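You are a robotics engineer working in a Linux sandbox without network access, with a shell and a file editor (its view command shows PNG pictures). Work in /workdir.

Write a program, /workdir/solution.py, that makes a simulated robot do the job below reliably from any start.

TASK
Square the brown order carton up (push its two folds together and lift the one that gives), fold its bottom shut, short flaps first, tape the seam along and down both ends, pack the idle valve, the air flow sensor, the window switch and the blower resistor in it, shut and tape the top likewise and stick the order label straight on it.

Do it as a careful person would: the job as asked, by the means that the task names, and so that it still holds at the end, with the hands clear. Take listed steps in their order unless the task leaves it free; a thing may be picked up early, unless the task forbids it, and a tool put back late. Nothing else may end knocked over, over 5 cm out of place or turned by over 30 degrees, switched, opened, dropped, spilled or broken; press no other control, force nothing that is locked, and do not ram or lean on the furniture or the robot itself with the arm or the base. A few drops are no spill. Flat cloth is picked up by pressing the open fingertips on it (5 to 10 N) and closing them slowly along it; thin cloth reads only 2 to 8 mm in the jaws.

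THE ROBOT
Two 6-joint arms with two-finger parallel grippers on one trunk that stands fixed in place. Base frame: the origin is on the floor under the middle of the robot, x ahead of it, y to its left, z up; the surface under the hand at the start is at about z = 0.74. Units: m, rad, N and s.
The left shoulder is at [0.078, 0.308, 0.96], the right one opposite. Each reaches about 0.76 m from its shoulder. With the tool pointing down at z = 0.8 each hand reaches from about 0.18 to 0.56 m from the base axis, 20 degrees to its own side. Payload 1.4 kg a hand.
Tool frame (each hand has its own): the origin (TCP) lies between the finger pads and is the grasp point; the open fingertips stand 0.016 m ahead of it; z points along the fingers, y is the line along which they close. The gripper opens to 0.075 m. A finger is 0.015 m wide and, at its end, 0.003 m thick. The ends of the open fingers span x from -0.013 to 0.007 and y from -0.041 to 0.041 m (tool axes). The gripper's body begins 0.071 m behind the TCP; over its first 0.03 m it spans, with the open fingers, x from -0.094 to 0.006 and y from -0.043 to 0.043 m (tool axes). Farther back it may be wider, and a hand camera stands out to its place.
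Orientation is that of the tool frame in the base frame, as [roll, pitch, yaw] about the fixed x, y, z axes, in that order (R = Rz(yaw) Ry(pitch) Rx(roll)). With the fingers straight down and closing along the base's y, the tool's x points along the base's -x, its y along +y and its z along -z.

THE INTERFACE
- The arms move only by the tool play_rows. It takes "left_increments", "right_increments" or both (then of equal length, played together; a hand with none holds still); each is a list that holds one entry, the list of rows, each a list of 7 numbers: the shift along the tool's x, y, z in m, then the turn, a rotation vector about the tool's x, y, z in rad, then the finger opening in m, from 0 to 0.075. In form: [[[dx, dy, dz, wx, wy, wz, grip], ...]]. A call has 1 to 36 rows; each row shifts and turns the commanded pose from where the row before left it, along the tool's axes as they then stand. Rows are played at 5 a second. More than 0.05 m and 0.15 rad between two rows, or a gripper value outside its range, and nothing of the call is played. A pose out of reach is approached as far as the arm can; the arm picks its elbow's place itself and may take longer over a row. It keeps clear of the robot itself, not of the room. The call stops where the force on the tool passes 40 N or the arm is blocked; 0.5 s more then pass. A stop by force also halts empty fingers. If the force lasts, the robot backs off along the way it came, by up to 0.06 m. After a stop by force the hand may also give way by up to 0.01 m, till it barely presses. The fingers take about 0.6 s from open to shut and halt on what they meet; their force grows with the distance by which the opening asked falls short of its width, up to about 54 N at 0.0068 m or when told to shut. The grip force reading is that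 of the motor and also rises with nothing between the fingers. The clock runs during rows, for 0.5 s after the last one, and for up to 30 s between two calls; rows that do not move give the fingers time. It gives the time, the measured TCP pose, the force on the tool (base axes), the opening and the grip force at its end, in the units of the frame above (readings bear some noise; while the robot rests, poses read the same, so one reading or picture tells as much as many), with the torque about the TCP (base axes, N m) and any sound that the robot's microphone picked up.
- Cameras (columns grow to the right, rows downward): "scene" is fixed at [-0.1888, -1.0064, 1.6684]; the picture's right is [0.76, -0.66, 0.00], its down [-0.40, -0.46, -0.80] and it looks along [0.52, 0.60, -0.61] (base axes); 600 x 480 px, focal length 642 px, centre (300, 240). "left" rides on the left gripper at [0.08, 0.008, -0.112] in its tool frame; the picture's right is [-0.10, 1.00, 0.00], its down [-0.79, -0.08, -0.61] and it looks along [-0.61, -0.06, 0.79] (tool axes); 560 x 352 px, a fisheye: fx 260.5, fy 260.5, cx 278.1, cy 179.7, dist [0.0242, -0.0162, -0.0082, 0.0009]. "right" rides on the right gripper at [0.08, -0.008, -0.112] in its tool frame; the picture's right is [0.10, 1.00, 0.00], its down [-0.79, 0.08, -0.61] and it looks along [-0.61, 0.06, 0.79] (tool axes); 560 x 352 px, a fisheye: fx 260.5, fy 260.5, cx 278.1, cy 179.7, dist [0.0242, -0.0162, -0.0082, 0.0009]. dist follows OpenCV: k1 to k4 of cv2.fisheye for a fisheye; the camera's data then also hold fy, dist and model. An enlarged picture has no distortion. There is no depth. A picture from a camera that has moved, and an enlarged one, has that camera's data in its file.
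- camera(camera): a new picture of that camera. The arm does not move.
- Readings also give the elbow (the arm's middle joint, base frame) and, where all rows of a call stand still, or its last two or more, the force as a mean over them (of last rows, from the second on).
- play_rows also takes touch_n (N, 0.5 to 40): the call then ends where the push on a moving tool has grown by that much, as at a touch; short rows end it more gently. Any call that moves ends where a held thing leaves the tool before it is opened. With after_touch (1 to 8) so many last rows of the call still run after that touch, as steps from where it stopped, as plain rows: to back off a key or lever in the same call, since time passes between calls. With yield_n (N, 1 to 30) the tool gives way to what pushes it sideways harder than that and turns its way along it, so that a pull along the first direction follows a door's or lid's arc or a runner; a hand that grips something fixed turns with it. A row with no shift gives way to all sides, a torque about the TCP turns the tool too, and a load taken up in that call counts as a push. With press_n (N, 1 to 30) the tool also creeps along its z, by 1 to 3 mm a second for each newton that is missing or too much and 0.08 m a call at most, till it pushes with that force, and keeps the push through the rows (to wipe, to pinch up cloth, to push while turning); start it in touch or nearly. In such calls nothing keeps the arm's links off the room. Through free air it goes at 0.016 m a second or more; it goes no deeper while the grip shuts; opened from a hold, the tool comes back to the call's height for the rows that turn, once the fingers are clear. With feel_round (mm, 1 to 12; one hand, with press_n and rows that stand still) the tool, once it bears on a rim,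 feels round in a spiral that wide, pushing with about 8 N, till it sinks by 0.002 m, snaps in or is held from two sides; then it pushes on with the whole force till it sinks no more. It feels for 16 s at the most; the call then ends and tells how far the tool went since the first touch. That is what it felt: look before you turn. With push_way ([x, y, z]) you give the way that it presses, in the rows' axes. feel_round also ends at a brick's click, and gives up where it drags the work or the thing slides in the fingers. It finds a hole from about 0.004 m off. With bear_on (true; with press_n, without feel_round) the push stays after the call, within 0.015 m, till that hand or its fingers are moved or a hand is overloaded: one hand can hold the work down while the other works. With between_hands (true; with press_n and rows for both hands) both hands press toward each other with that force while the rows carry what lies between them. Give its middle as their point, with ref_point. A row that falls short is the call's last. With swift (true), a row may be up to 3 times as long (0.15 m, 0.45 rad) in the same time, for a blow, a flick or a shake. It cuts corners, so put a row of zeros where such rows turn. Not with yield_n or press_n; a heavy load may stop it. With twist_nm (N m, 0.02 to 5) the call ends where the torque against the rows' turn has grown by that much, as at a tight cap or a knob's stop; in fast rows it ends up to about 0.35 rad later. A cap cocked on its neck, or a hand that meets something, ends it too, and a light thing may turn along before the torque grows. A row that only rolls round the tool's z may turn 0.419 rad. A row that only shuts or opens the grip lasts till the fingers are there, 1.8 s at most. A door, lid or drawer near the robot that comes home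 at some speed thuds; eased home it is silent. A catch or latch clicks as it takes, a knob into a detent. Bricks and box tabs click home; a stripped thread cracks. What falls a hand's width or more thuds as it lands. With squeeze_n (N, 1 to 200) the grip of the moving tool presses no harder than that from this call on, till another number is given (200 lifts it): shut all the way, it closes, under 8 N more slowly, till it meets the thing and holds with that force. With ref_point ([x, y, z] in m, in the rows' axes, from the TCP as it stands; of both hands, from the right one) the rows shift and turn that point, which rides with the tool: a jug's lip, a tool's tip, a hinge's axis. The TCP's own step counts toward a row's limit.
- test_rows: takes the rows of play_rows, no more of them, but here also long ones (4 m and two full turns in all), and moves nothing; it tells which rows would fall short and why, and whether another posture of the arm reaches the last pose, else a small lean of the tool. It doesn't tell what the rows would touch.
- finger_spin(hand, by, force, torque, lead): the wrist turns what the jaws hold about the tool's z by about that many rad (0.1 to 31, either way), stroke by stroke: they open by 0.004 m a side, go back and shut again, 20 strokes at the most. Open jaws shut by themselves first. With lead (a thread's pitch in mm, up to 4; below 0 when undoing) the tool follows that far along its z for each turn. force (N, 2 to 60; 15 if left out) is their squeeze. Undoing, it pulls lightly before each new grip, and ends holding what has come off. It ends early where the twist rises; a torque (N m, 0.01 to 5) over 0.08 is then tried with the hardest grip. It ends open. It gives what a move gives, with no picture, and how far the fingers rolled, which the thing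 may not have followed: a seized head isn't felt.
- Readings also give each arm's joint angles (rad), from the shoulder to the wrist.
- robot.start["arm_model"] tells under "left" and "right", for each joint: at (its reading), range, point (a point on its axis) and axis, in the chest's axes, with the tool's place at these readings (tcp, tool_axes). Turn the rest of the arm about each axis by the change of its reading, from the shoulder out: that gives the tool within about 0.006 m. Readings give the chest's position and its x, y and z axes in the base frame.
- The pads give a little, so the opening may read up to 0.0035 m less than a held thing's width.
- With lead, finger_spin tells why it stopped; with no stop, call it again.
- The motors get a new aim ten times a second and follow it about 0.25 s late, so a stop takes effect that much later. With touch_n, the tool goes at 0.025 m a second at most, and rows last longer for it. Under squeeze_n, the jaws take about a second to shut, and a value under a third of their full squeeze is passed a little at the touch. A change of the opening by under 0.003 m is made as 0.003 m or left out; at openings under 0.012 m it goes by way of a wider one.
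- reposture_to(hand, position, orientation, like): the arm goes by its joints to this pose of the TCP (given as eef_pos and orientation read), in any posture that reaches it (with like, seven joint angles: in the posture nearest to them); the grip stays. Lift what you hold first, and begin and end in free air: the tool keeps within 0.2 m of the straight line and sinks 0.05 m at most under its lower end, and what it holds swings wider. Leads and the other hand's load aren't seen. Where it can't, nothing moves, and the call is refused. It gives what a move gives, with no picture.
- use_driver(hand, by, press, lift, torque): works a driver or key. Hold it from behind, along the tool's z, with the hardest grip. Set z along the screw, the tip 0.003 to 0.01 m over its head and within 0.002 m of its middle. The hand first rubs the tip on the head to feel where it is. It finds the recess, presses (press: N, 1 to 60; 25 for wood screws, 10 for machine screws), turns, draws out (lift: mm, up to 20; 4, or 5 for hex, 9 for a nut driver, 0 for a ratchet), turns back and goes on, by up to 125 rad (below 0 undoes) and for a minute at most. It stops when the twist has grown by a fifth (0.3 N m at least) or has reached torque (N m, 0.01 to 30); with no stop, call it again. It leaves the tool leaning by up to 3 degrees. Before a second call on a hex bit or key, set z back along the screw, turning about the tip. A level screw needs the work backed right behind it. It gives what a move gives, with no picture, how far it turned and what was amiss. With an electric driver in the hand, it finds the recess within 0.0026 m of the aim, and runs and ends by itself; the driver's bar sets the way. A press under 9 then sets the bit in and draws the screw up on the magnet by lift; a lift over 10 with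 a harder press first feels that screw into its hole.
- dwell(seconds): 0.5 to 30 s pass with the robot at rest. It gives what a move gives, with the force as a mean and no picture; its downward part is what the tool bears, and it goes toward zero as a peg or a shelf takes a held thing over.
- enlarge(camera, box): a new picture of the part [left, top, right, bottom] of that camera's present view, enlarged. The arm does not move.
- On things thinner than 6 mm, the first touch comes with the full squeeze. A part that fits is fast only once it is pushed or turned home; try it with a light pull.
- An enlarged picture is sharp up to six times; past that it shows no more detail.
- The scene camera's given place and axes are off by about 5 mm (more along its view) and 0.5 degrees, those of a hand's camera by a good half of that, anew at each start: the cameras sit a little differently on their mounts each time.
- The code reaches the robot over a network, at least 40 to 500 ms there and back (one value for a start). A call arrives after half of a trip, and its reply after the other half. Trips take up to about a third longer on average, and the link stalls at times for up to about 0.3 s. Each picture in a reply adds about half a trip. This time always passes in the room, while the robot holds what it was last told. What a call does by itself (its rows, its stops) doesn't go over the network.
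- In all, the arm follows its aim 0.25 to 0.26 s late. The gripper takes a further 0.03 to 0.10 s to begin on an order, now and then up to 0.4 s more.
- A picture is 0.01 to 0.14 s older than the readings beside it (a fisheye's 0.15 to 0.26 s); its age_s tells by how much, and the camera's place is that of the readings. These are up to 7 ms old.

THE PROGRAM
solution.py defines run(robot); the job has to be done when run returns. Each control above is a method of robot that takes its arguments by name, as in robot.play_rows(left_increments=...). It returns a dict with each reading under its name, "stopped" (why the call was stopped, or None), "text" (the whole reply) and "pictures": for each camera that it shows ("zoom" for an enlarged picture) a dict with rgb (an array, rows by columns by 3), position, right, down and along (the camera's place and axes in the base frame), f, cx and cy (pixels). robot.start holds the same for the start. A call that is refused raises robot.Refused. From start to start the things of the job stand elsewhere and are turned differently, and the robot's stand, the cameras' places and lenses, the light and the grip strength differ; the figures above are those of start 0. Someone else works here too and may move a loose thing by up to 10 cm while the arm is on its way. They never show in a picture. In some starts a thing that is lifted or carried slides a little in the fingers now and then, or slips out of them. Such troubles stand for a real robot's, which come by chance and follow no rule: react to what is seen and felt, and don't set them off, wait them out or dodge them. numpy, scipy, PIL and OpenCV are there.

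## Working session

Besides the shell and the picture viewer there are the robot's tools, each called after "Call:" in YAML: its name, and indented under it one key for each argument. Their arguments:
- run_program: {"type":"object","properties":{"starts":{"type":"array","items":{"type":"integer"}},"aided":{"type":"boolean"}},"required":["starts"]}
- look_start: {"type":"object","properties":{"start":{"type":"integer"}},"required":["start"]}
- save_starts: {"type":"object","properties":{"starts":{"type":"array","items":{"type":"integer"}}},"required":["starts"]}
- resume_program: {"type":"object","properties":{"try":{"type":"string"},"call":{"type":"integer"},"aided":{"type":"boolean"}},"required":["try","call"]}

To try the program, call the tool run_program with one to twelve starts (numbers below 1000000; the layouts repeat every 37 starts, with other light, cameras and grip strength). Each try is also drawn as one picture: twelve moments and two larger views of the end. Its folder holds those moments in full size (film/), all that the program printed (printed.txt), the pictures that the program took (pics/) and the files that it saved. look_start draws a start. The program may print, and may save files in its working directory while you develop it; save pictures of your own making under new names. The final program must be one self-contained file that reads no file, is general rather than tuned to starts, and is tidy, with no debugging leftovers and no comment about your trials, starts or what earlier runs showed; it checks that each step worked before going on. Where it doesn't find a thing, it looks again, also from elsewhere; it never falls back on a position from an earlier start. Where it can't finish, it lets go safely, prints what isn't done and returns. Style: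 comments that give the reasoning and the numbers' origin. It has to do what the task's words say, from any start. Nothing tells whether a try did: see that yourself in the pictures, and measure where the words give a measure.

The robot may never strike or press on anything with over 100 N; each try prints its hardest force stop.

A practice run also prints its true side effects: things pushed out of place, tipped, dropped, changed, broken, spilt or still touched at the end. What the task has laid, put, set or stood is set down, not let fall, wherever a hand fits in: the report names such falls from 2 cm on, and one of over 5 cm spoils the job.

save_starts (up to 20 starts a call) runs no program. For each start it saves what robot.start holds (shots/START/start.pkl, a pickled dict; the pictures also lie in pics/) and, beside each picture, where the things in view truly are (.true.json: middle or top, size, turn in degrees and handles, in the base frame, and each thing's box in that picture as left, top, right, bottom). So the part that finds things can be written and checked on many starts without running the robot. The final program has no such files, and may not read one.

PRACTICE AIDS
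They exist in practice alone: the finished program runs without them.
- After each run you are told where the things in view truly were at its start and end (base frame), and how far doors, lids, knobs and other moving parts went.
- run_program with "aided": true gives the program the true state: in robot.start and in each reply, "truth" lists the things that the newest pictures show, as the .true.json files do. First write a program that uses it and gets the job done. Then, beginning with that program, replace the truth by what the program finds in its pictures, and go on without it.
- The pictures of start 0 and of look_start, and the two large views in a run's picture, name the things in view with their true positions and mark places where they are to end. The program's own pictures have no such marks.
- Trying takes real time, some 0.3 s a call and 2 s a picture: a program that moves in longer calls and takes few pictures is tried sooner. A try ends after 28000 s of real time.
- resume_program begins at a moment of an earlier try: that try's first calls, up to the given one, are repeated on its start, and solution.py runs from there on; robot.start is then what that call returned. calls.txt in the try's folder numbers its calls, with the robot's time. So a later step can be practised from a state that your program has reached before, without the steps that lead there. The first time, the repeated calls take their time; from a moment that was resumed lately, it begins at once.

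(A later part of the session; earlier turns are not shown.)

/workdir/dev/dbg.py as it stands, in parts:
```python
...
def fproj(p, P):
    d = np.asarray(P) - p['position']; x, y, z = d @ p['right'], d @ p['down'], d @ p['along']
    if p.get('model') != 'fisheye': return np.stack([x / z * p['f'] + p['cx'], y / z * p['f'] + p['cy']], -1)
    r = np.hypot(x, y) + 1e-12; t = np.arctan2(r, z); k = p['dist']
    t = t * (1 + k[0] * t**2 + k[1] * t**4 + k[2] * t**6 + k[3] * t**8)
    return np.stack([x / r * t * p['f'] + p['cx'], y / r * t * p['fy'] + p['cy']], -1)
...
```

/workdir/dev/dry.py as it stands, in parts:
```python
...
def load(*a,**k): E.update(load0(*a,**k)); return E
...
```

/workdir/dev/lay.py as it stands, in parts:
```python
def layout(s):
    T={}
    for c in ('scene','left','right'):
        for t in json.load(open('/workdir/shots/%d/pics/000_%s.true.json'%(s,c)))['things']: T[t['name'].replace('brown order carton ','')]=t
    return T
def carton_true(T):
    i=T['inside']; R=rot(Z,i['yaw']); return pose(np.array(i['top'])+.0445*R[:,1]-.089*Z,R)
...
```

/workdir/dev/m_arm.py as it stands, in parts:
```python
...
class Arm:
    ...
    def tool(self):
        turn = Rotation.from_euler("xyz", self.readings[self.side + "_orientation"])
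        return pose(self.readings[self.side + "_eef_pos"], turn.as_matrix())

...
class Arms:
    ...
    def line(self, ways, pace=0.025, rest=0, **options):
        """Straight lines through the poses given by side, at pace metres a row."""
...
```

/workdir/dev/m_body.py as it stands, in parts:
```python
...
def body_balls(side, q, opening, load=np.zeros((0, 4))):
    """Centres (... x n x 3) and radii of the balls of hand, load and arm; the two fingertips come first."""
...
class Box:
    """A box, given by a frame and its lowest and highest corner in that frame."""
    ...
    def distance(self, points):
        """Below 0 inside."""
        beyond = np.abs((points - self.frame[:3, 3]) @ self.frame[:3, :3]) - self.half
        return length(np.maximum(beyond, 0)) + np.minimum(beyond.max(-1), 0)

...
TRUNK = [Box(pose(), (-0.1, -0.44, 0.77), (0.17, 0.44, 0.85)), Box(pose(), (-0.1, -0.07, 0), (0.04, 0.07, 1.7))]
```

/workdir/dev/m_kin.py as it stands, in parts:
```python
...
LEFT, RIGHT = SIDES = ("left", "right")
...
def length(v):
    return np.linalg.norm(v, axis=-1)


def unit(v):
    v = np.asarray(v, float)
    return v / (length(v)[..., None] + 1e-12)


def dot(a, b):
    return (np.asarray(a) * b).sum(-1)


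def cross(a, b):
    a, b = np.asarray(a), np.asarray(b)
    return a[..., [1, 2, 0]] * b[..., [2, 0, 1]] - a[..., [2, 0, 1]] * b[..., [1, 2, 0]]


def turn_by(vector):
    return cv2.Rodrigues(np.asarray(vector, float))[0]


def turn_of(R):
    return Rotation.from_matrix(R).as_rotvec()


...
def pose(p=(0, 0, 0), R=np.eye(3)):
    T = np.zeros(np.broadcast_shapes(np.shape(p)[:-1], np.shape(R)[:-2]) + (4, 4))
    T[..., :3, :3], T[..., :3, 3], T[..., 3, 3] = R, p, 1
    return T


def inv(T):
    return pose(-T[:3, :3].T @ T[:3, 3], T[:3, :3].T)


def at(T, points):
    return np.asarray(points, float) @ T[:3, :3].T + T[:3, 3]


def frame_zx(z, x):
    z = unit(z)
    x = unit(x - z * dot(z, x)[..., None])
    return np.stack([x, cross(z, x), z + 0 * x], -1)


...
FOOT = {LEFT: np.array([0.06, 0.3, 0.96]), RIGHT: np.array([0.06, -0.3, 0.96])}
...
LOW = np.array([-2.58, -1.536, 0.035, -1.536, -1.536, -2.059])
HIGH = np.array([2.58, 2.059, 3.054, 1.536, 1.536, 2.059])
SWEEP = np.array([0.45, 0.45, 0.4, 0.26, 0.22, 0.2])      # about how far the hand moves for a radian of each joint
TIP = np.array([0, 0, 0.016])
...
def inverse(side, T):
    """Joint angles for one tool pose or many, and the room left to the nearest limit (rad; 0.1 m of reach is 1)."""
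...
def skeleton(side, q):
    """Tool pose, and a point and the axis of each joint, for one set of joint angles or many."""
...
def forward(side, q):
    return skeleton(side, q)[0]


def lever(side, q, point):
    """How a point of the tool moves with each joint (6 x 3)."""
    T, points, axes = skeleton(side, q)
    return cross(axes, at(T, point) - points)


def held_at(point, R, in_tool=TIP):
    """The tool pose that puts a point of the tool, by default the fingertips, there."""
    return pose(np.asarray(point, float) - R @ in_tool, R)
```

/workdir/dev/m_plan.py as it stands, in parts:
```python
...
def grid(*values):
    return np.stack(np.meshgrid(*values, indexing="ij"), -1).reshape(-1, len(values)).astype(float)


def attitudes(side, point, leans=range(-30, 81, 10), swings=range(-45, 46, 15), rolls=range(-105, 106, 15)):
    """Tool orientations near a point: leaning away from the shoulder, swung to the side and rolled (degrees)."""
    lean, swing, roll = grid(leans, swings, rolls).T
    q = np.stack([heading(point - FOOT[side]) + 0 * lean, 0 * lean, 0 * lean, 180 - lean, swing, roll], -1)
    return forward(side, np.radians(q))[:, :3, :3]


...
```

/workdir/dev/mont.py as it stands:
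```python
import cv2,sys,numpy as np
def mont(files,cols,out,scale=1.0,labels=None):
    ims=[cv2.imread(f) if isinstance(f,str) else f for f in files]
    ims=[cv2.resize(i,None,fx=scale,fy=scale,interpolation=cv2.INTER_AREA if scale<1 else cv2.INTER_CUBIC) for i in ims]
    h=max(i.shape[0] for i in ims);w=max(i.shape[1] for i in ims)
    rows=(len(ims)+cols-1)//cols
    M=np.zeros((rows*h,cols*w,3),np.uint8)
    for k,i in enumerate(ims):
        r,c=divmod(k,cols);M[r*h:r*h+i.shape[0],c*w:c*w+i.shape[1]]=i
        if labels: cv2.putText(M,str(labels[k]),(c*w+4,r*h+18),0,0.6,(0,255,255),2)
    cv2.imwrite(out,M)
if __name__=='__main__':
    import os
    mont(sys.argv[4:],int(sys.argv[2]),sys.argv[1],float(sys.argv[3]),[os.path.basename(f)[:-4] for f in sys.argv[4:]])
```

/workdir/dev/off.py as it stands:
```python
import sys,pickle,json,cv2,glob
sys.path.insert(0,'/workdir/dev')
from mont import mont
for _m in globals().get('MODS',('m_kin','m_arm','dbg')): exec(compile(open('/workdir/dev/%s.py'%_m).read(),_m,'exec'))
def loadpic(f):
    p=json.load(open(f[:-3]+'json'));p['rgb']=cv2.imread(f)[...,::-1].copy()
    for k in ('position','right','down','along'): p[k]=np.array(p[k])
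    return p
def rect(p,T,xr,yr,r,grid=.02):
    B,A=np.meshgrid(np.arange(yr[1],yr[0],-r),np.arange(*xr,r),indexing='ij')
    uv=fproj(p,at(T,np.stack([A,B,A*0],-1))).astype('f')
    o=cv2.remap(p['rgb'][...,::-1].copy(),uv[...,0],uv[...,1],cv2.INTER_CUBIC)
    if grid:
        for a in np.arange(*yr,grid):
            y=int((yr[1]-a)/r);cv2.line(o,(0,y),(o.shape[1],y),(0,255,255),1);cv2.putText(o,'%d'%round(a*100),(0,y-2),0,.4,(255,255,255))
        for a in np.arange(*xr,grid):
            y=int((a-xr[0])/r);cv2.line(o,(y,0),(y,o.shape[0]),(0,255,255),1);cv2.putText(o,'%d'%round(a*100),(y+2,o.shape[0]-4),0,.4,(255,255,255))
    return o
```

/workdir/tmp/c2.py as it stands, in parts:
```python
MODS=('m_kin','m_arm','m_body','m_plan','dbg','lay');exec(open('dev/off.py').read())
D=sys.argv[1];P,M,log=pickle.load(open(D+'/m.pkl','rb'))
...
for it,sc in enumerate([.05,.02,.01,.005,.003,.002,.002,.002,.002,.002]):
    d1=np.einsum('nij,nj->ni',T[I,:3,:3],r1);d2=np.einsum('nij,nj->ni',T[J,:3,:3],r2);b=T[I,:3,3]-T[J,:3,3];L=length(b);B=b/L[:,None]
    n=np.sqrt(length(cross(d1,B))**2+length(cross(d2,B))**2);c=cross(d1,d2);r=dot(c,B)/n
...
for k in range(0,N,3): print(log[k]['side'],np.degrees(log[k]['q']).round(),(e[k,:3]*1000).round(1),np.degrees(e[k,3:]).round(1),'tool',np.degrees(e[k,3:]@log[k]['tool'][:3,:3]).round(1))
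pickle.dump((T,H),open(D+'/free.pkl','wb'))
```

```bash
cd /workdir && cat > tmp/c3.py <<'E'
MODS=('m_kin','m_arm','m_body','m_plan','dbg','lay');exec(open('dev/off.py').read())
D=sys.argv[1];P,M,log=pickle.load(open(D+'/m.pkl','rb'));TF,H=pickle.load(open(D+'/free.pkl','rb'));N=len(P)
H=H-np.diag(np.tile([1/.006**2]*3+[1/.04**2]*3,N));w,V=np.linalg.eigh(H);w[:7]=0;Lh=(V*np.sqrt(np.maximum(w,0))).T
T0=np.array([p['T'] for p in P]);Q=np.array([l['q'] for l in log]);SL=np.array([l['sl'] for l in log]);side=np.array([l['side'] for l in log])
mount=np.array([inv(l['tool'])@p['T'] for l,p in zip(log,P)])
def grav(s,q):
    T,pt,ax=skeleton(s,q);tau=np.zeros(q.shape)
    for m,c,last in [(1.2,(pt[:,1]+pt[:,2])/2,2),(.9,(pt[:,2]+pt[:,3])/2,3),(.45,pt[:,4],4),(.35,pt[:,4]+.03*T[:,:3,2],5),(.6,T[:,:3,3]+T[:,:3,:3]@[-.03,0,-.09],6)]:
        tau[:,:last]+=(cross(ax,c[:,None]-pt)@(-9.81*m*Z))[:,:last]
    return tau
G=np.zeros((N,6))
for s in SIDES: G[side==s]=grav(s,Q[side==s])
print('grav',G.mean(0),G.std(0))
FE={'off':np.ones((N,6)),'grav':G,'sl':SL,'sg':np.tanh(G/.05),'gain':Q-Q.mean(0),'sin':np.sin(Q),'cos':np.cos(Q),'s2':np.sin(2*Q),'c2':np.cos(2*Q)}
def model(x,fe):
    T=np.zeros((N,4,4));x=x.reshape(2,-1,6)
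    for s,y in zip(SIDES,x):
        k=side==s;dq=sum(FE[f][k]*y[i+2] for i,f in enumerate(fe));T[k]=pose(FOOT[s]+y[1,:3],turn_by(y[1,3:]))@pose(-FOOT[s])@forward(s,Q[k]+dq)@mount[k]@pose(y[0,:3],turn_by(y[0,3:]))
    return T
def err(T): return np.c_[T[:,:3,3]-TF[:,:3,3],turn_of(T[:,:3,:3]@np.swapaxes(TF[:,:3,:3],1,2))]
for fe,base in [(['off'],0),(['off'],1),(['off','grav'],0),(['off','sl'],0),(['off','sg'],0),(['off','gain'],0),(['off','grav','sg'],0),(['off','grav','sg','sl'],0),(['off','grav','sg','sl','gain'],0),(['off','grav','sg','sl','sin','cos'],1)]:
    pr=np.tile(np.r_[[.003]*3,[.006]*3,[.003 if base else 1e-6]*6,[.04]*6*len(fe)],2)
    def res(x):
        T=model(x[7:],fe);T=pose(x[:3],turn_by(x[3:6]))@T;T[:,:3,3]*=1+x[6];return np.r_[Lh@err(T).ravel(),x[7:]/pr,(err(T)/.05).ravel()],T
    r=least_squares(lambda x:res(x)[0],np.zeros(7+len(pr)),max_nfev=12);e=err(res(r.x)[1])
    print(fe,base,'chi2 %.0f'%(2*r.cost),'med pos %.2f mm rot %.2f deg'%(np.median(length(e[:,:3]))*1000,np.degrees(np.median(length(e[:,3:])))))
    sd=np.sqrt(np.diag(np.linalg.inv(r.jac.T@r.jac)))[7:].reshape(2,-1,6)
    for s,y,d in zip(SIDES,r.x[7:].reshape(2,-1,6),sd):
        print('   ',s,'mount',(y[0,:3]*1000).round(1),np.degrees(y[0,3:]).round(1),*[f+str(np.degrees(y[i+2]).round(2)) for i,f in enumerate(fe)][:4])
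E
timeout 500 python3 tmp/c3.py runs/049_start12
```

```text
grav [ 0.      5.0563  5.1176  0.7185 -0.0012  0.0049] [0.     2.6184 0.3303 0.3401 0.2184 0.043 ]
['off'] 0 chi2 9221 med pos 113.50 mm rot 0.70 deg
    left mount [-1.4  0.7  2.7] [-0.2 -0.   0.2] off[ 1.86 -0.12  1.15  2.34  0.52  0.76]
    right mount [ 1.5  3.5 -6.2] [-0.2 -0.3  0.4] off[ 2.25  0.59 -0.46 -0.76 -0.8  -0.78]
['off'] 1 chi2 9014 med pos 108.43 mm rot 0.84 deg
    left mount [-1.2  1.   3.4] [-0.2 -0.   0.2] off[ 1.68 -0.28  0.9   2.67  0.47  0.68]
    right mount [ 1.1  2.8 -5.9] [-0.2 -0.2  0.3] off[ 2.11  0.45 -0.12 -1.02 -0.76 -0.7 ]
['off', 'grav'] 0 chi2 6570 med pos 111.48 mm rot 0.32 deg
    left mount [-1.4 -1.7  9.3] [-0.2  0.   0.1] off[ 1.34 -0.69  1.35  2.2   0.53  0.79] grav[-0.    0.04  0.03  0.31  0.54  0.11]
    right mount [ 0.8  1.4 -1.8] [-0.2  0.   0.1] off[ 1.84 -0.6   1.03 -0.8  -0.79 -0.31] grav[ 0.    0.05 -0.09  0.31  0.78  2.03]
['off', 'sl'] 0 chi2 3014 med pos 41.74 mm rot 1.28 deg
    left mount [-0.5  0.2  6.4] [-0.3 -0.1  0.3] off[1.39 0.54 0.27 2.72 0.52 0.6 ] sl[-0.13 -0.06 -0.04 -0.07 -0.09 -0.08]
    right mount [ 1.   2.5 -4.2] [-0.2 -0.1  0.2] off[ 1.86  0.72 -0.71 -0.54 -0.73 -0.45] sl[-0.19 -0.01 -0.05 -0.06 -0.12 -0.08]
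['off', 'sg'] 0 chi2 8496 med pos 103.26 mm rot 0.84 deg
    left mount [-1.2  0.4  3.7] [-0.2 -0.   0.2] off[ 1.68 -0.03  0.64  2.19  0.48  0.73] sg[-0.   -0.03  0.64  0.04  0.05  0.05]
    right mount [ 0.8  3.3 -6. ] [-0.2 -0.2  0.3] off[ 2.1   0.35 -0.04  2.27 -0.76 -0.56] sg[ 0.    0.05 -0.04 -3.08  0.09  0.14]
['off', 'gain'] 0 chi2 6612 med pos 126.71 mm rot 0.19 deg
    left mount [-1.8 -0.2  8.7] [-0.2  0.   0.2] off[ 1.58 -0.4   2.09  1.76  0.5   0.72] gain[ 0.04 -0.17 -0.4  -0.38 -0.13 -0.07]
    right mount [ 1.   2.  -0.5] [-0.2 -0.1  0.2] off[ 2.25 -0.01  0.38 -0.72 -0.78 -0.4 ] gain[-0.31 -0.11 -0.47 -0.43 -0.4  -0.07]
['off', 'grav', 'sg'] 0 chi2 6310 med pos 115.87 mm rot 0.27 deg
    left mount [-1.5 -2.1 10.1] [-0.1  0.1  0.1] off[ 1.31 -0.31  0.64  3.14  0.52  0.8 ] grav[ 0.    0.04  0.04  0.32  0.75 -4.51] sg[-0.   -0.31  0.64 -0.94 -0.03  0.31]
    right mount [ 0.8  2.1 -1.5] [-0.1  0.   0.1] off[ 1.81 -0.6   0.72  1.61 -0.76 -0.26] grav[ 0.    0.05 -0.12  0.33  0.5  -3.92] sg[ 0.   -0.01  0.72 -2.64  0.09  0.42]
['off', 'grav', 'sg', 'sl'] 0 chi2 1034 med pos 33.18 mm rot 0.66 deg
    left mount [-0.9 -0.1  8.7] [-0.2  0.   0.1] off[ 1.26 -0.17  0.19  1.64  0.54  0.72] grav[-0.    0.05  0.04  0.21  0.16 -5.21] sg[ 0.   -0.17  0.19  1.21  0.07  0.31] sl[-0.15 -0.08 -0.02 -0.02 -0.1  -0.08]
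    right mount [ 0.9  1.9 -2.1] [-0.2  0.   0. ] off[ 1.86 -0.06 -0.13  0.45 -0.75 -0.21] grav[-0.    0.04 -0.03  0.26  0.36  1.5 ] sg[-0.    0.01 -0.13 -0.78  0.07 -0.12] sl[-0.18 -0.03 -0.03 -0.03 -0.08 -0.1 ]
['off', 'grav', 'sg', 'sl', 'gain'] 0 chi2 926 med pos 32.51 mm rot 0.59 deg
    left mount [-1.  -0.4  8.7] [-0.2  0.   0.1] off[ 1.42 -0.35  0.31  1.6   0.55  0.75] grav[-0.    0.1   0.    0.23  0.23 -5.38] sg[-0.   -0.35  0.31  1.31  0.05  0.34] sl[-0.16 -0.07 -0.01 -0.02 -0.1  -0.07]
    right mount [ 0.9  1.8 -2.5] [-0.2  0.   0. ] off[ 1.8  -0.3   0.02 -0.01 -0.75 -0.21] grav[-0.    0.1  -0.11  0.39  0.28  1.32] sg[-0.    0.02  0.02 -0.4   0.07 -0.1 ] sl[-0.18 -0.03 -0.03 -0.03 -0.08 -0.1 ]
['off', 'grav', 'sg', 'sl', 'sin', 'cos'] 1 chi2 709 med pos 1.45 mm rot 0.37 deg
    left mount [-0.8 -0.6  9.4] [-0.2  0.   0.1] off[ 1.12  0.3  -0.53  1.67  0.54  0.75] grav[-0.   -0.18  0.28  0.32  0.1  -3.71] sg[ 0.    0.3  -0.53  1.29  0.05  0.28] sl[-0.17 -0.07 -0.   -0.01 -0.1  -0.07]
    right mount [ 1.   1.  -1.7] [-0.2  0.1 -0. ] off[ 1.77  0.83 -0.26  0.07 -0.78 -0.19] grav[ 0.   -0.12  0.05  0.75  0.47  2.24] sg[ 0.   -0.02 -0.26 -1.18  0.05 -0.13] sl[-0.18 -0.04 -0.03 -0.03 -0.09 -0.1 ]
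```

```bash
cd /workdir && cat > dev/m_view.py <<'E'

# ------------------------------------------------------------------ pictures

class View:
    """One picture. Its frame has x to the right, y down and z along the view."""

    ANGLES = np.linspace(0, 1.3, 400)

    def __init__(self, name, picture):
        self.name, self.rgb = name, np.ascontiguousarray(picture["rgb"])
        self.frame = pose(picture["position"], frame_zx(picture["along"], picture["right"]))
        self.focal = np.array([picture["f"], picture.get("fy", picture["f"])])
        self.centre = np.array([picture["cx"], picture["cy"]])
        self.radii = np.tan(self.ANGLES)
        if picture.get("model") == "fisheye":
            self.radii = self.ANGLES * np.polyval([*picture["dist"][::-1], 1], self.ANGLES ** 2)

    def project(self, points):
        local = (np.asarray(points) - self.frame[:3, 3]) @ self.frame[:3, :3]
        radius = np.interp(np.arctan2(length(local[..., :2]), local[..., 2]), self.ANGLES, self.radii)
        return unit(local[..., :2]) * radius[..., None] * self.focal + self.centre

    def rays(self, pixels):
        """In the camera's own axes."""
        flat = (np.asarray(pixels) - self.centre) / self.focal
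        angle = np.interp(length(flat), self.radii, self.ANGLES)[..., None]
        return np.concatenate([unit(flat) * np.sin(angle), np.cos(angle)], -1)
E
cat > tmp/c4.py <<'E'
MODS=('m_kin','m_arm','m_body','m_plan','dbg','lay');exec(open('dev/off.py').read())
D=sys.argv[1];P,M,log=pickle.load(open(D+'/m.pkl','rb'));N=len(P)
print(np.abs(np.array([np.delete(l['qr'],2) for l in log])[:3]).round(3),np.array([l['q'] for l in log])[:3].round(3))
Q=np.array([l['q'] for l in log]);SL=np.array([l['sl'] for l in log]);side=np.array([l['side'] for l in log])
mount=np.array([inv(l['tool'])@p['T'] for l,p in zip(log,P)])
R1=np.array([P[i]['ray'][u] for i,_,u,_ in M]);R2=np.array([P[j]['ray'][v] for _,j,_,v in M])
exec(open('tmp/c3.py').read().split('def grav')[1].join(['def grav','']).split("print('grav'")[0])
def cal(sub,own=.05,back=None,sag=None,show=False):
    idx=-np.ones(N,int);idx[sub]=np.arange(len(sub));k=(idx[M[:,0]]>=0)&(idx[M[:,1]]>=0);I,J=idx[M[k,0]],idx[M[k,1]];r1,r2=R1[k],R2[k];n=len(sub)
    sd=np.r_[np.tile([.025]*6+[.003]*3+[.005]*3+[.003 if back is None else 1e-7]*6+[.003 if sag is None else 1e-7]*6,2),[np.radians(own)]*6*n];x=np.zeros(len(sd))
    import scipy.sparse as sp
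    for sc in (.05,.02,.008,.004,.002,.002):
        T=np.zeros((n,4,4));K=np.zeros((n,6,len(x)))
        for i,v in enumerate(sub):
            o=24*SIDES.index(side[v]);tool,pt,ax=skeleton(side[v],Q[v]+x[o:o+6]+x[48+6*i:54+6*i]+SL[v]*(x[o+12:o+18] if back is None else back)+G[v]*(x[o+18:o+24] if sag is None else sag))
            T[i]=tool@mount[v]@pose(x[o+6:o+9],turn_by(x[o+9:o+12]));Jq=np.c_[cross(ax,T[i,:3,3]-pt),ax].T
            K[i,:,o:o+6]=K[i,:,48+6*i:54+6*i]=Jq;K[i,:3,o+6:o+9]=K[i,3:,o+9:o+12]=T[i,:3,:3];K[i,:,o+12:o+18]=Jq*SL[v];K[i,:,o+18:o+24]=Jq*G[v]
        d1=np.einsum('nij,nj->ni',T[I,:3,:3],r1);d2=np.einsum('nij,nj->ni',T[J,:3,:3],r2);b=T[I,:3,3]-T[J,:3,3];L=length(b);B=b/L[:,None]
        nn=np.sqrt(length(cross(d1,B))**2+length(cross(d2,B))**2);c=cross(d1,d2);r=dot(c,B)/nn
        Jt=(c-dot(c,B)[:,None]*B)/(L*nn)[:,None];J1=cross(d1,cross(d2,B))/nn[:,None];J2=cross(d2,cross(B,d1))/nn[:,None];w=1/np.sqrt(1+(r/sc)**2)/.003
        A=sp.csr_matrix(((np.c_[Jt,J1,-Jt,J2]*w[:,None]).ravel(),np.c_[I[:,None]*6+np.arange(6),J[:,None]*6+np.arange(6)].ravel(),np.arange(0,12*len(r)+1,12)),(len(r),6*n));K=K.reshape(6*n,-1)
        H=K.T@(A.T@A).toarray()@K+np.diag(sd**-2.);x-=np.linalg.solve(H,K.T@(A.T@(r*w))+x/sd**2)
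    if show:
        s=np.sqrt(np.diag(np.linalg.inv(H)))
        for o in (0,24):
            for nm,a,b,f in (('off',0,6,57.3),('mt',6,9,1000),('mr',9,12,57.3),('back',12,18,57.3),('sag',18,24,57.3)): print(nm,(x[o+a:o+b]*f).round(2),'+-',(s[o+a:o+b]*f).round(2))
        print('own',np.degrees(x[48:].reshape(-1,6).std(0)))
    return x,T
cal(np.arange(N),show=True)
back=-np.radians([.16,.03,.0,.0,.09,.09]);sag=np.radians([0,.045,.045,.25,.25,.25])
x0,T=cal(np.arange(N),.04,back,sag,show=True);pickle.dump(T,open(D+'/cal.pkl','wb'))
rng=np.random.default_rng(0)
W={s:inverse(s,held_at([.45,y,.85],attitudes(s,np.array([.45,y,.85]),(20,50),(-30,0,30),(-60,60))))[0] for s,y in ((LEFT,0),(RIGHT,-.15))}
for m in (3,4,6,8,12):
  for bk,sg,own in ((back,sag,.05),(back,0*sag,.1),(0*back,0*sag,.15)):
    e=[]
    for t in range(12):
        sub=np.r_[rng.choice(36,m,False),36+rng.choice(36,m,False)];x,_=cal(sub,own,bk,sg)
        e.append([length(forward(s,W[s]+x[o:o+6]+grav(s,W[s])*sg)[:,:3,3]-forward(s,W[s]+x0[o:o+6]+grav(s,W[s])*sag)[:,:3,3]).mean()*1000 for s,o in ((LEFT,0),(RIGHT,24))])
    print(m,own,np.mean(e,0).round(1),np.max(e,0).round(1))
print('raw',[length(forward(s,W[s])[:,:3,3]-forward(s,W[s]+x0[o:o+6]+grav(s,W[s])*sag)[:,:3,3]).mean()*1000 for s,o in ((LEFT,0),(RIGHT,24))])
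E
timeout 500 python3 tmp/c4.py runs/049_start12
```

```text
[[0.185 0.955 2.742 0.354 1.073 1.677]
 [0.295 0.796 2.573 0.489 1.358 1.635]
 [0.141 0.037 2.145 0.56  0.946 0.278]] [[-0.186 -0.953  2.741  0.356  0.498  1.676]
 [ 0.294 -0.797  2.572  0.491  0.212 -1.636]
 [-0.14   0.037  2.146  0.56   0.625  0.279]]
off [ 1.27 -0.32  0.27  2.73  0.56  0.68] +- [0.03 0.06 0.19 0.06 0.02 0.28]
mt [-0.51 -0.53  9.63] +- [0.58 0.11 0.19]
mr [-0.26  0.05  0.09] +- [0.01 0.17 0.22]
back [-0.12 -0.07  0.01 -0.   -0.09 -0.08] +- [0.01 0.01 0.01 0.01 0.01 0.01]
sag [0.   0.06 0.07 0.21 0.31 0.05] +- [0.17 0.01 0.04 0.05 0.07 0.15]
off [ 1.83  0.01 -0.64 -0.52 -0.74 -0.22] +- [0.03 0.04 0.23 0.06 0.02 0.28]
mt [ 1.19  1.47 -2.09] +- [0.6  0.11 0.19]
mr [-0.21  0.06  0.02] +- [0.01 0.17 0.22]
back [-0.18 -0.   -0.   -0.02 -0.11 -0.08] +- [0.01 0.02 0.01 0.01 0.01 0.01]
sag [ 0.    0.05  0.07  0.2   0.45 -0.06] +- [0.17 0.01 0.04 0.05 0.07 0.15]
own [0.0368 0.0246 0.0232 0.0263 0.0381 0.0285]
off [ 1.27 -0.23  0.35  2.72  0.59  0.7 ] +- [0.02 0.03 0.05 0.05 0.02 0.28]
mt [-0.59 -0.43  9.31] +- [0.58 0.1  0.17]
mr [-0.27  0.03  0.1 ] +- [0.01 0.17 0.22]
back [ 0. -0.  0. -0. -0.  0.] +- [0. 0. 0. 0. 0. 0.]
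sag [ 0.  0.  0. -0.  0. -0.] +- [0. 0. 0. 0. 0. 0.]
off [ 1.83 -0.01 -0.53 -0.55 -0.76 -0.22] +- [0.02 0.03 0.05 0.05 0.02 0.28]
mt [ 1.18  1.53 -2.12] +- [0.59 0.09 0.17]
mr [-0.21  0.05  0.02] +- [0.01 0.17 0.22]
back [-0.  0. -0. -0. -0.  0.] +- [0. 0. 0. 0. 0. 0.]
sag [ 0.  0. -0. -0.  0. -0.] +- [0. 0. 0. 0. 0. 0.]
own [0.0369 0.0276 0.0221 0.0218 0.0409 0.029 ]
3 0.05 [7.6 2.8] [10.8  4.8]
3 0.1 [6.7 3.5] [13.   7.1]
3 0.15 [6.1 3.7] [10.9  7.7]
4 0.05 [4.4 2.5] [8.4 4.2]
4 0.1 [4.1 3.1] [7.8 5. ]
4 0.15 [3.8 2.5] [7.3 6. ]
6 0.05 [2.2 1.4] [4.  2.3]
6 0.1 [2.3 2. ] [3.6 4. ]
6 0.15 [1.7 2.1] [3.1 3.1]
8 0.05 [1.6 1. ] [2.3 2. ]
8 0.1 [1.6 1.3] [2.4 2.2]
8 0.15 [1.9 1.8] [4.  3.1]
12 0.05 [1.1 0.7] [1.8 1.4]
12 0.1 [1.1 1. ] [2.  1.9]
12 0.15 [1.9 1.6] [3.1 3.2]
raw [np.float64(20.224755217778515), np.float64(11.516706703328927)]
```

```bash
cd /workdir && cat > tmp/c5.py <<'E'
MODS=('m_kin','m_arm','m_body','m_plan','dbg','lay');exec(open('dev/off.py').read())
D=sys.argv[1];P,M,log=pickle.load(open(D+'/m.pkl','rb'));T=pickle.load(open(D+'/cal.pkl','rb'))
fs=sorted([f for f in glob.glob(D+'/pics/*.png') if '/000_' not in f and 'scene' not in f],key=lambda f:int(f.split('/')[-1].split('_')[0]))
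C=carton_true(layout(12));print(C)
out=[]
for rng in (range(36),range(36,72)):
    acc=[]
    for k in rng:
        p=loadpic(fs[k]);p['position']=T[k,:3,3];p['right'],p['down'],p['along']=T[k,:3,:3].T
        acc.append(rect(p,C@pose(.011*Z),(-.16,.34),(-.18,.18),.0007,0).astype('f'));acc[-1][acc[-1].max(2)<70]=np.nan
    o=np.nan_to_num(np.nanmedian(acc,0)).astype('u1')
    for u in (-.12,.05,.29): x=int((u+.16)/.0007);cv2.line(o,(x,0),(x,600),(0,255,0),1)
    for v in (-.1355,.1355): y=int((.18-v)/.0007);cv2.line(o,(0,y),(800,y),(0,255,0),1)
    k=rng[5];p=loadpic(fs[k]);l=log[k];m=inv(l['tool'])@P[k]['T'];mt={'left':([-.59,-.43,9.31],[-.27,.03,.1]),'right':([1.18,1.53,-2.12],[-.21,.05,.02])}[l['side']]
    im=cv2.resize(np.minimum(cv2.imread(D+'/pics/000_%s.png'%l['side']),p['rgb'][...,::-1])[100:280,160:398],None,fx=3,fy=3,interpolation=cv2.INTER_CUBIC)
    for mm,col in ((m,(0,255,0)),(m@pose(np.array(mt[0])/1000,turn_by(np.radians(mt[1]))),(0,0,255))):
        p['position']=mm[:3,3];p['right'],p['down'],p['along']=mm[:3,:3].T
        for y in (-.0385,0,.0385):
            uv=(fproj(p,np.array([.007,y,.016]))-[160,100]+.5)*3-.5;cv2.circle(im,tuple(int(a) for a in uv),2,col,-1)
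    out.append(np.vstack([o[:,:714],im]))
cv2.imwrite('tmp/a.png',np.hstack(out))
E
timeout 500 python3 tmp/c5.py runs/049_start12 2>/dev/null
```

```text
[[ 0.1736  0.9848  0.      0.4618]
 [-0.9848  0.1736  0.      0.0117]
 [ 0.      0.      1.      0.74  ]
 [ 0.      0.      0.      1.    ]]
```

View /workdir/tmp/a.png

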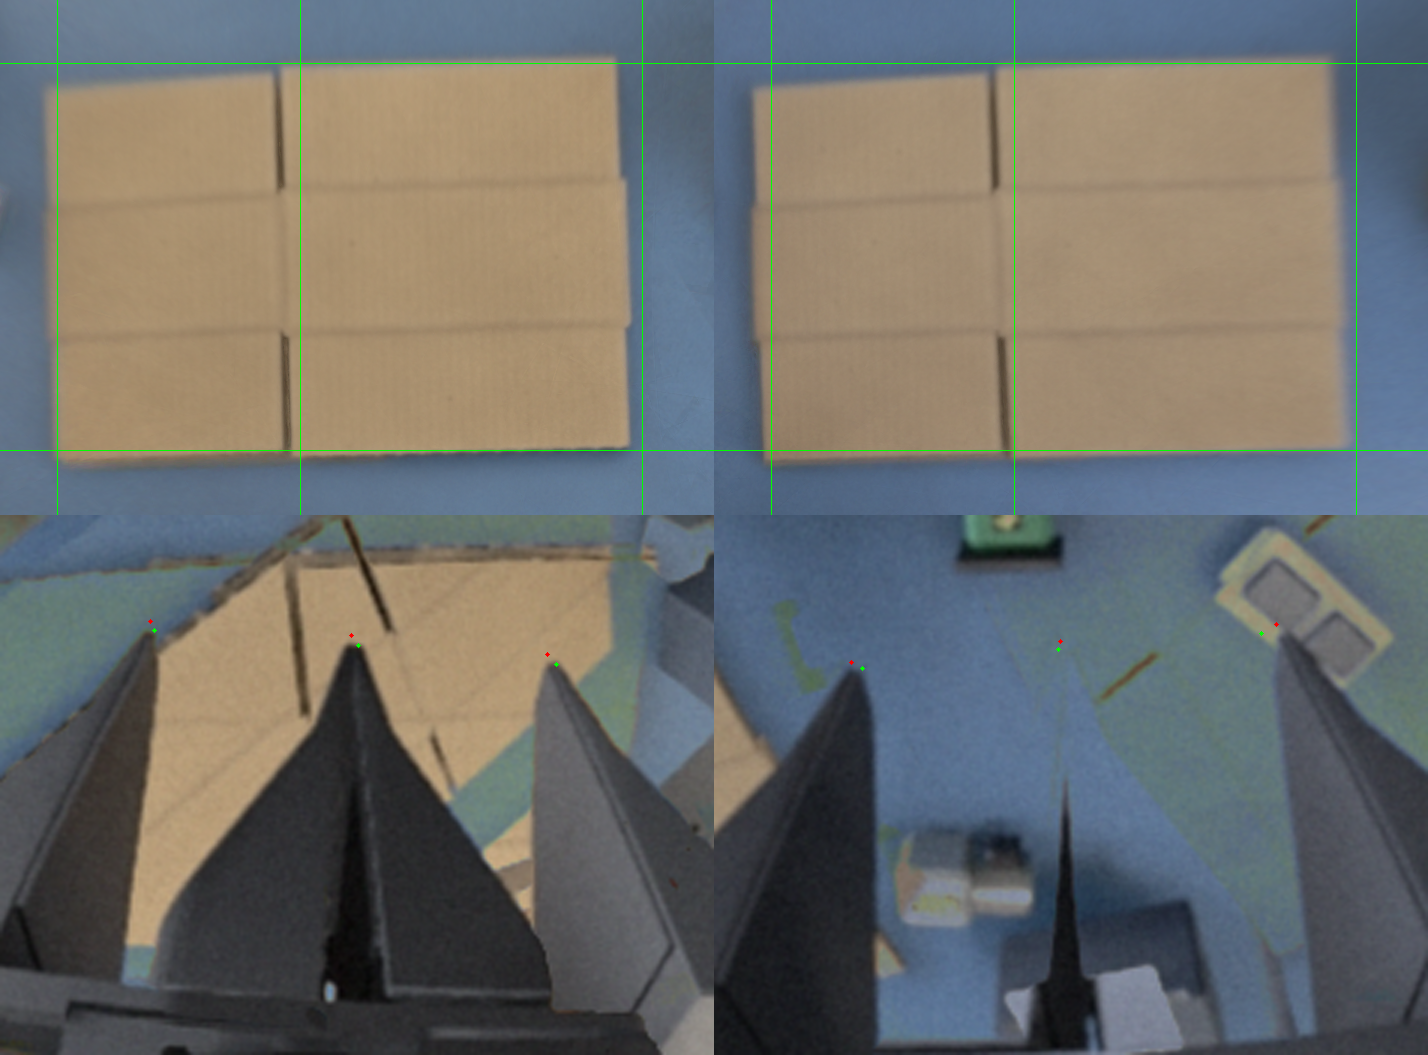

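```bash
cd /workdir && python3 - <<'E'
s=open('tmp/c4.py').read()
s=s[:s.index('cal(np.arange(N),show=True)')]
s=s.replace("print(np.abs(np.array([np.delete","#")
s=s.replace("[.003 if back is None else 1e-7]*6","[BT]*3+[BR]*2+[1e-7]").replace("SL[v]*(x[o+12:o+18] if back is None else back)","SL[v]*back")
s=s.replace("K[i,:,o+12:o+18]=Jq*SL[v];","K[i,:3,o+12:o+15]=K[i,3:,o+15:o+18]=np.eye(3);K[i,:3,o+15:o+18]=cross(np.eye(3),T[i,:3,3]-FOOT[side[v]]).T;T[i]=pose(FOOT[side[v]]+x[o+12:o+15],turn_by(x[o+15:o+18]))@pose(-FOOT[side[v]])@T[i];")
s=s.replace("('back',12,18,57.3)","('bt',12,15,1000),('br',15,18,57.3)").replace("print('own'","print('chi',np.log(1+(r/.002)**2).sum()/2.25+((x/sd)**2).sum(),'own'")
s+='''
back=-np.radians([.16,.03,.0,.0,.09,.09]);sag=np.radians([0,.045,.045,.25,.25,.25])
for BT,BR in ((1e-7,1e-7),(.01,.01),(.01,1e-7)):
    x0,T=cal(np.arange(N),.04,back,None,show=True)
pickle.dump(T,open(D+'/cal.pkl','wb'))
'''
open('tmp/c6.py','w').write(s)
E
python3 tmp/c6.py runs/049_start12; python3 -c "
import pickle,numpy as np
for s in (12,3):
  st=pickle.load(open('shots/%d/start.pkl'%s,'rb'))
  for h in ('left','right'): print(st['arm_model'][h])"
```

```text
off [ 1.27 -0.17  0.14  2.73  0.54  0.69] +- [0.02 0.05 0.16 0.05 0.02 0.28]
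mt [-0.55 -0.45  9.44] +- [0.57 0.1  0.17]
mr [-0.27  0.03  0.1 ] +- [0.01 0.17 0.22]
bt [ 0. -0. -0.] +- [0. 0. 0.]
br [-0. -0.  0.] +- [0. 0. 0.]
sag [ 0.    0.04  0.09  0.19  0.37 -0.03] +- [0.17 0.01 0.03 0.04 0.05 0.14]
off [ 1.82 -0.03 -0.52 -0.53 -0.74 -0.22] +- [0.02 0.04 0.2  0.05 0.02 0.28]
mt [ 1.17  1.45 -2.01] +- [0.59 0.1  0.18]
mr [-0.2   0.05  0.02] +- [0.01 0.17 0.22]
bt [-0.  0.  0.] +- [0. 0. 0.]
br [0. 0. 0.] +- [0. 0. 0.]
sag [ 0.    0.06  0.05  0.25  0.51 -0.1 ] +- [0.17 0.   0.04 0.04 0.05 0.13]
chi 17866.487099792444 own [0.0345 0.0253 0.0223 0.0211 0.0358 0.0271]
off [ 0.29 -0.25  0.23  2.82  0.54  0.72] +- [0.81 0.06 0.16 0.06 0.02 0.28]
mt [-0.57 -0.26  9.36] +- [0.57 0.11 0.18]
mr [-0.25  0.03  0.09] +- [0.01 0.17 0.22]
bt [ 5.47 -0.81 -0.69] +- [8.24 7.07 7.36]
br [-0.08 -0.08  0.  ] +- [0.39 0.41 0.  ]
sag [0.   0.05 0.08 0.25 0.58 0.05] +- [0.17 0.01 0.03 0.04 0.07 0.14]
off [ 0.78 -0.05 -0.39 -0.66 -0.81 -0.28] +- [0.81 0.04 0.2  0.06 0.02 0.28]
mt [ 1.15  1.44 -1.99] +- [0.59 0.11 0.18]
mr [-0.2   0.06  0.01] +- [0.01 0.17 0.22]
bt [-5.47  0.81  0.69] +- [8.24 7.07 7.36]
br [0.11 0.06 0.  ] +- [0.39 0.41 0.  ]
sag [ 0.    0.06  0.05  0.24  0.52 -0.07] +- [0.17 0.   0.04 0.04 0.06 0.13]
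chi 17788.682043970846 own [0.0316 0.0224 0.0182 0.0187 0.0353 0.0228]
off [ 0.33 -0.38  0.24  2.85  0.52  0.7 ] +- [0.81 0.06 0.16 0.06 0.02 0.28]
mt [-0.53 -0.16  9.29] +- [0.57 0.11 0.18]
mr [-0.26  0.03  0.1 ] +- [0.01 0.17 0.22]
bt [ 5.29 -0.74 -0.96] +- [8.24 7.07 7.07]
br [-0. -0.  0.] +- [0. 0. 0.]
sag [ 0.    0.05  0.07  0.23  0.36 -0.05] +- [0.17 0.01 0.03 0.04 0.05 0.14]
off [ 0.81 -0.04 -0.36 -0.66 -0.75 -0.24] +- [0.81 0.04 0.2  0.06 0.02 0.28]
mt [ 1.13  1.42 -1.9 ] +- [0.59 0.1  0.18]
mr [-0.2   0.06  0.01] +- [0.01 0.17 0.22]
bt [-5.29  0.74  0.96] +- [8.24 7.07 7.07]
br [0. 0. 0.] +- [0. 0. 0.]
sag [ 0.    0.05  0.05  0.24  0.52 -0.07] +- [0.17 0.   0.04 0.04 0.05 0.13]
chi 17819.365711026814 own [0.0345 0.0232 0.0194 0.0188 0.0353 0.028 ]
{'at': [0.03176, -0.07802, 0.0, 2.00311, 1.21562, 1.57149, 0.02409], 'range': [[-2.58309, 3.01942], [-1.53589, 2.05949], [0.0, 0.0], [0.03491, 3.05433], [-1.53589, 1.53589], [0.03491, 3.10669], [-2.05949, 2.05949]], 'point': [[0.06, 0.3, -0.0409], [0.08, 0.2993, 0.0], [0.08, 0.2993, 0.0], [0.0594, 0.3, 0.2632], [0.3099, 0.292, 0.2345], [0.3494, 0.2908, 0.1605], [0.31, 0.2921, 0.1252]], 'axis': [[0.0, 0.0, -1.0], [0.0318, 0.9995, 0.0], [0.0, 0.0, 0.0], [0.0318, 0.9995, 0.0], [0.0318, 0.9995, 0.0], [0.9995, -0.0318, 0.0009], [-0.0009, -0.0007, 1.0]], 'slides': [False, False, False, False, False, False, False], 'tcp': [0.2661, 0.2925, -0.0059], 'tool_axes': [[-1.0, 0.0077, -0.0009], [0.0077, 1.0, 0.0007], [0.0009, 0.0007, -1.0]]}
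{'at': [0.80198, 0.34715, 0.0, 1.51669, 1.28107, 1.579, 0.78069], 'range': [[-2.58309, 3.01942], [-1.53589, 2.05949], [0.0, 0.0], [0.03491, 3.05433], [-1.53589, 1.53589], [0.03491, 3.10669], [-2.05949, 2.05949]], 'point': [[0.06, -0.3, -0.0409], [0.0739, -0.2856, 0.0], [0.0739, -0.2856, 0.0], [0.1363, -0.221, 0.2483], [0.3115, -0.04, 0.2349], [0.3388, -0.0118, 0.1608], [0.3114, -0.0405, 0.1256]], 'axis': [[0.0, 0.0, 1.0], [-0.7188, 0.6952, 0.0], [0.0, 0.0, 0.0], [-0.7188, 0.6952, 0.0], [-0.7188, 0.6952, 0.0], [-0.6952, -0.7188, 0.0032], [0.0036, -0.008, -1.0]], 'slides': [False, False, False, False, False, False, False], 'tcp': [0.2679, -0.0425, -0.0055], 'tool_axes': [[-0.9998, -0.0214, -0.0035], [-0.0213, 0.9997, -0.008], [0.0036, -0.008, -1.0]]}
{'at': [-0.19635, 0.13875, 0.0, 1.76645, 1.25297, 1.58249, -0.18518], 'range': [[-2.58309, 3.01942], [-1.53589, 2.05949], [0.0, 0.0], [0.03491, 3.05433], [-1.53589, 1.53589], [0.03491, 3.10669], [-2.05949, 2.05949]], 'point': [[0.06, 0.3, -0.0409], [0.0796, 0.3039, 0.0], [0.0796, 0.3039, 0.0], [0.1154, 0.311, 0.2615], [0.3617, 0.36, 0.2377], [0.3992, 0.3675, 0.1631], [0.3599, 0.3601, 0.1285]], 'axis': [[0.0, 0.0, -1.0], [-0.1952, 0.9808, 0.0], [0.0, 0.0, 0.0], [-0.1952, 0.9808, 0.0], [-0.1952, 0.9808, 0.0], [0.9806, 0.1951, -0.0164], [0.0184, -0.0082, 0.9998]], 'slides': [False, False, False, False, False, False, False], 'tcp': [0.3135, 0.3607, -0.0017], 'tool_axes': [[-0.9998, -0.0112, 0.0183], [-0.0111, 0.9999, 0.0084], [-0.0184, 0.0082, -0.9998]]}
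{'at': [-0.19809, 0.21031, 0.0, 1.58109, 1.35141, 1.56556, -0.21642], 'range': [[-2.58309, 3.01942], [-1.53589, 2.05949], [0.0, 0.0], [0.03491, 3.05433], [-1.53589, 1.53589], [0.03491, 3.10669], [-2.05949, 2.05949]], 'point': [[0.06, -0.3, -0.0409], [0.0796, -0.3039, 0.0], [0.0796, -0.3039, 0.0], [0.1336, -0.3148, 0.2582], [0.3809, -0.3644, 0.2631], [0.4195, -0.3722, 0.1891], [0.3808, -0.3642, 0.1538]], 'axis': [[0.0, 0.0, 1.0], [0.1968, 0.9804, 0.0], [0.0, 0.0, 0.0], [0.1968, 0.9804, 0.0], [0.1968, 0.9804, 0.0], [-0.9804, 0.1968, 0.0012], [-0.0001, 0.0054, -1.0]], 'slides': [False, False, False, False, False, False, False], 'tcp': [0.3368, -0.3643, 0.0228], 'tool_axes': [[-0.9998, -0.0183, 0.0], [-0.0183, 0.9998, 0.0054], [-0.0001, 0.0054, -1.0]]}
```

```bash
cd /workdir && cat > tmp/c7.py <<'E'
MODS=('m_kin','m_arm','m_body','m_plan','m_view','dbg','lay');exec(open('dev/off.py').read())
import time
D='runs/049_start12';P,M,log=pickle.load(open(D+'/m.pkl','rb'));T=pickle.load(open(D+'/cal.pkl','rb'));rng=np.random.default_rng(int(sys.argv[1]))
m=M[rng.choice(len(M),700)];d1=np.array([T[i,:3,:3]@P[i]['ray'][u] for i,_,u,_ in m]);d2=np.array([T[j,:3,:3]@P[j]['ray'][v] for _,j,_,v in m]);b=T[m[:,1],:3,3]-T[m[:,0],:3,3]
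c=cross(d1,d2);t=dot(cross(b,d2),c)/dot(c,c);t[(t<0)|(t>8)]=8;PT=T[m[:,0],:3,3]+t[:,None]*d1;print(np.percentile(t,[10,30,50,70,90]))
mount={l['side']:inv(l['tool'])@p['T'] for l,p in zip(log,P)};V=View('left',loadpic('shots/12/pics/000_left.png'))
mask=np.zeros((352,560),np.uint8);cv2.circle(mask,(278,180),262,255,-1);cv2.fillPoly(mask,[np.array([[278,130],[385,290],[440,300],[440,352],[130,352],[130,290],[175,280]])],0);mask[[0,-1]]=0;mask[:,[0,-1]]=0
def vis(F,pts):
    V.frame=F;uv=np.clip(V.project(pts),0,[559,351]).astype(int);return mask[uv[:,1],uv[:,0]]>0
TB=grid(np.arange(.2,.81,.06),np.arange(-.75,.5,.06),[.75])
W={s:inverse(s,held_at([.45,y,.82],attitudes(s,np.array([.45,y,.85]),(20,50),(-30,30),(-60,60))))[0] for s,y in ((LEFT,0),(RIGHT,-.15))}
JW={s:np.array([lever(s,q,TIP) for q in W[s]]) for s in SIDES}
BX=TRUNK+[Box(pose(),(0,-1,0),(1,1,.86)),Box(pose(),(.52,-1,0),(1.5,1,1.05)),Box(pose(),(-1,.62,0),(1.5,1,2)),Box(pose(),(-1,-1,0),(1.5,-.65,2))]
def safe(q):
    c=[]
    for s,a in zip(SIDES,q):
        if (a<LOW+.15).any() or (a>HIGH-.15).any() or a[2]<.9: return False
        ce,r=body_balls(s,a,0);c.append(ce)
        if min((b.distance(ce)-r).min() for b in BX)<.03 or (cdist(ce[:19],ce[-4:])-r[:19,None]-r[-4:]).min()<.05: return False
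    return cdist(*c).min()>.24
def score(Q,show=False):
    F=[];K=[]
    for q in Q:
        for o,s,a in zip((0,12),SIDES,q):
            tool,pt,ax=skeleton(s,a);f=tool@mount[s];k=np.zeros((6,24+len(Q)*12));k[:,o:o+6]=k[:,24+6*len(F):30+6*len(F)]=np.c_[cross(ax,f[:3,3]-pt),ax].T;k[:3,o+6:o+9]=k[3:,o+9:o+12]=f[:3,:3];F.append(f);K.append(k)
    F=np.array(F);n=len(F);v=np.array([vis(f,PT) for f in F]);d=unit(PT-F[:,None,:3,3]);H=np.zeros((n,6,n,6))
    I,J=np.triu_indices(n,1);d1,d2=d[I],d[J];w=v[I]*v[J]*np.clip((dot(d1,d2)-.85)/.15,0,1);b=F[I,:3,3]-F[J,:3,3];L=length(b)[:,None,None];B=unit(b)[:,None];c=cross(d1,d2)
    A=np.concatenate([c/L,cross(d1,cross(d2,B)),-c/L,cross(d2,cross(B,d1))],-1)*w[...,None]/.006;A=(np.swapaxes(A,1,2)@A).reshape(-1,2,6,2,6)
    for a,i in enumerate((I,J)):
        for b_,j in enumerate((I,J)): np.add.at(H,(i,slice(None),j),A[:,a,:,b_])
    K=np.vstack(K);sd=np.r_[np.tile([.025]*6+[.003,.003,.006]+[.005]*3,2),[np.radians(.06)]*6*n];C=np.linalg.inv(K.T@H.reshape(6*n,-1)@K+np.diag(sd**-2.))
    e=[np.sqrt(np.einsum('nia,ij,nja',JW[s],C[o:o+6,o:o+6],JW[s])/len(JW[s]))*1000 for s,o in zip(SIDES,(0,12))]
    r=TB-F[:,None,:3,3];cov=(np.array([vis(f,TB) for f in F])*np.minimum(-unit(r)[...,2]/length(r)**2/3,1)).sum(0);miss=(np.maximum(1-cov/2.5,0)**2).mean()
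    path=(np.abs(np.diff(Q,axis=0))*SWEEP).max((1,2)).sum()/.15
    if show: print(np.round(e,2),'miss',miss,'path s',path,'\n',cov.reshape(11,-1).round(1))
    return sum(e)+30*miss+.03*path
N=7;Q=np.array([np.radians([[a-15,-10,95,70,0,0],[a+10,-10,95,70,0,0]]) for a in np.linspace(-30,30,N)]);best=score(Q);t0=time.time()
while time.time()-t0<100:
    R=Q.copy();k=rng.integers(N);R[k,rng.integers(2)]+=np.radians(5)*np.round(rng.normal(0,1,6)*[3,3,4,3,3,8]*(rng.uniform(size=6)<.5))
    if not all(safe(R[k]*t+R[j]*(1-t)) for j in (max(k-1,0),min(k+1,N-1)) for t in (1,.7,.35)): continue
    s=score(R)
    if s<best: Q,best=R,s
score(Q,True);print(best,np.degrees(Q).round().astype(int).tolist())
E
export OMP_NUM_THREADS=1; (python3 tmp/c7.py 0 > tmp/o0 & python3 tmp/c7.py 1 > tmp/o1; wait); cat tmp/o0; head -2 tmp/o1; tail -1 tmp/o1
```

```text
[0.5215 0.6101 0.6746 3.2614 8.    ]
[1.14 1.16] miss 0.005404038954203239 path s 13.235413494290333 
 [[1.8 2.  2.6 3.  2.3 2.6 3.9 3.1 2.3 2.6 2.9 3.  2.  2.  2.8 2.5 2.2 2.5 3.2 2.4 2.3]
 [2.8 3.3 3.6 4.  4.2 3.5 3.9 4.1 3.4 2.6 2.9 3.  3.  2.9 3.7 3.5 4.2 4.5 4.1 3.2 3. ]
 [2.8 3.2 3.5 3.8 5.2 4.5 4.2 4.6 3.3 3.6 2.8 3.  3.  3.9 3.  2.9 3.7 3.5 3.3 3.1 3. ]
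 [2.5 3.1 3.4 4.7 5.3 5.7 5.  4.5 4.3 3.5 3.7 2.9 3.  3.  3.  2.8 3.6 3.4 3.3 3.1 2.9]
 [2.2 2.8 4.2 4.7 5.  5.4 5.4 5.9 3.8 3.2 2.4 3.5 2.8 2.9 3.8 2.6 4.5 4.3 3.2 3.  2.7]
 [1.9 3.  3.6 4.2 5.  5.5 6.9 5.4 4.8 3.8 3.9 4.2 3.5 4.6 3.5 4.3 4.3 4.2 4.  2.7 2.3]
 [2.2 2.6 3.2 3.7 4.3 5.5 5.9 6.2 4.  3.7 4.5 3.6 3.8 4.7 5.6 4.7 4.5 3.7 3.5 2.2 2. ]
 [2.  2.4 2.7 3.6 4.  4.4 4.7 5.  5.1 3.4 3.6 3.8 4.  3.8 4.5 4.4 4.3 4.4 4.1 3.8 2. ]
 [2.1 2.4 2.7 3.  3.3 3.6 3.8 3.6 4.5 3.7 3.  2.7 3.7 3.8 4.3 4.1 4.  3.9 3.3 3.1 2.3]
 [1.8 2.1 2.  2.2 2.8 3.1 3.  3.4 3.9 4.  2.7 2.9 3.3 3.4 3.5 3.5 3.2 3.1 2.9 2.5 2.3]
 [1.4 1.5 1.7 1.9 2.4 2.5 2.7 2.8 3.2 3.1 2.8 2.6 3.  3.1 2.8 2.8 2.8 2.5 2.4 2.1 1.9]]
2.8521660854035806 [[[-35, 5, 80, 60, -40, -105], [-55, -5, 95, 75, 30, -10]], [[-65, 30, 60, 65, 20, -35], [-55, -5, 140, 10, 45, 10]], [[-30, -5, 90, 70, 0, -5], [-20, -40, 120, 60, 20, 40]], [[-75, 0, 145, 35, 75, 60], [-30, -45, 130, 30, -5, -20]], [[-25, -10, 75, 70, -10, -80], [25, -5, 110, 75, -30, -25]], [[10, -25, 105, 50, -40, -5], [55, 0, 70, 75, -10, -10]], [[30, -15, 140, 30, -35, -50], [50, 20, 55, 75, -25, 60]]]
[0.532  0.6085 0.6922 3.4928 8.    ]
[1.03 1.01] miss 0.00504980962659509 path s 17.947802474675022 
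2.7294663653289817 [[[-50, -5, 85, 70, 5, -95], [-35, 30, 65, 70, 45, 20]], [[-70, 10, 100, 45, 30, -35], [-10, 15, 110, 70, -30, -35]], [[-15, -30, 120, 50, -10, -45], [30, -30, 95, 75, 15, 90]], [[-60, 15, 105, 60, 75, 60], [-10, -50, 125, 55, -10, 30]], [[15, -60, 90, 75, -20, 40], [20, -15, 90, 75, -10, 60]], [[15, -30, 145, -10, 10, 40], [70, -10, 140, -10, -40, 70]], [[15, 5, 60, 75, -40, 5], [70, 15, 75, 75, -45, -5]]]
```

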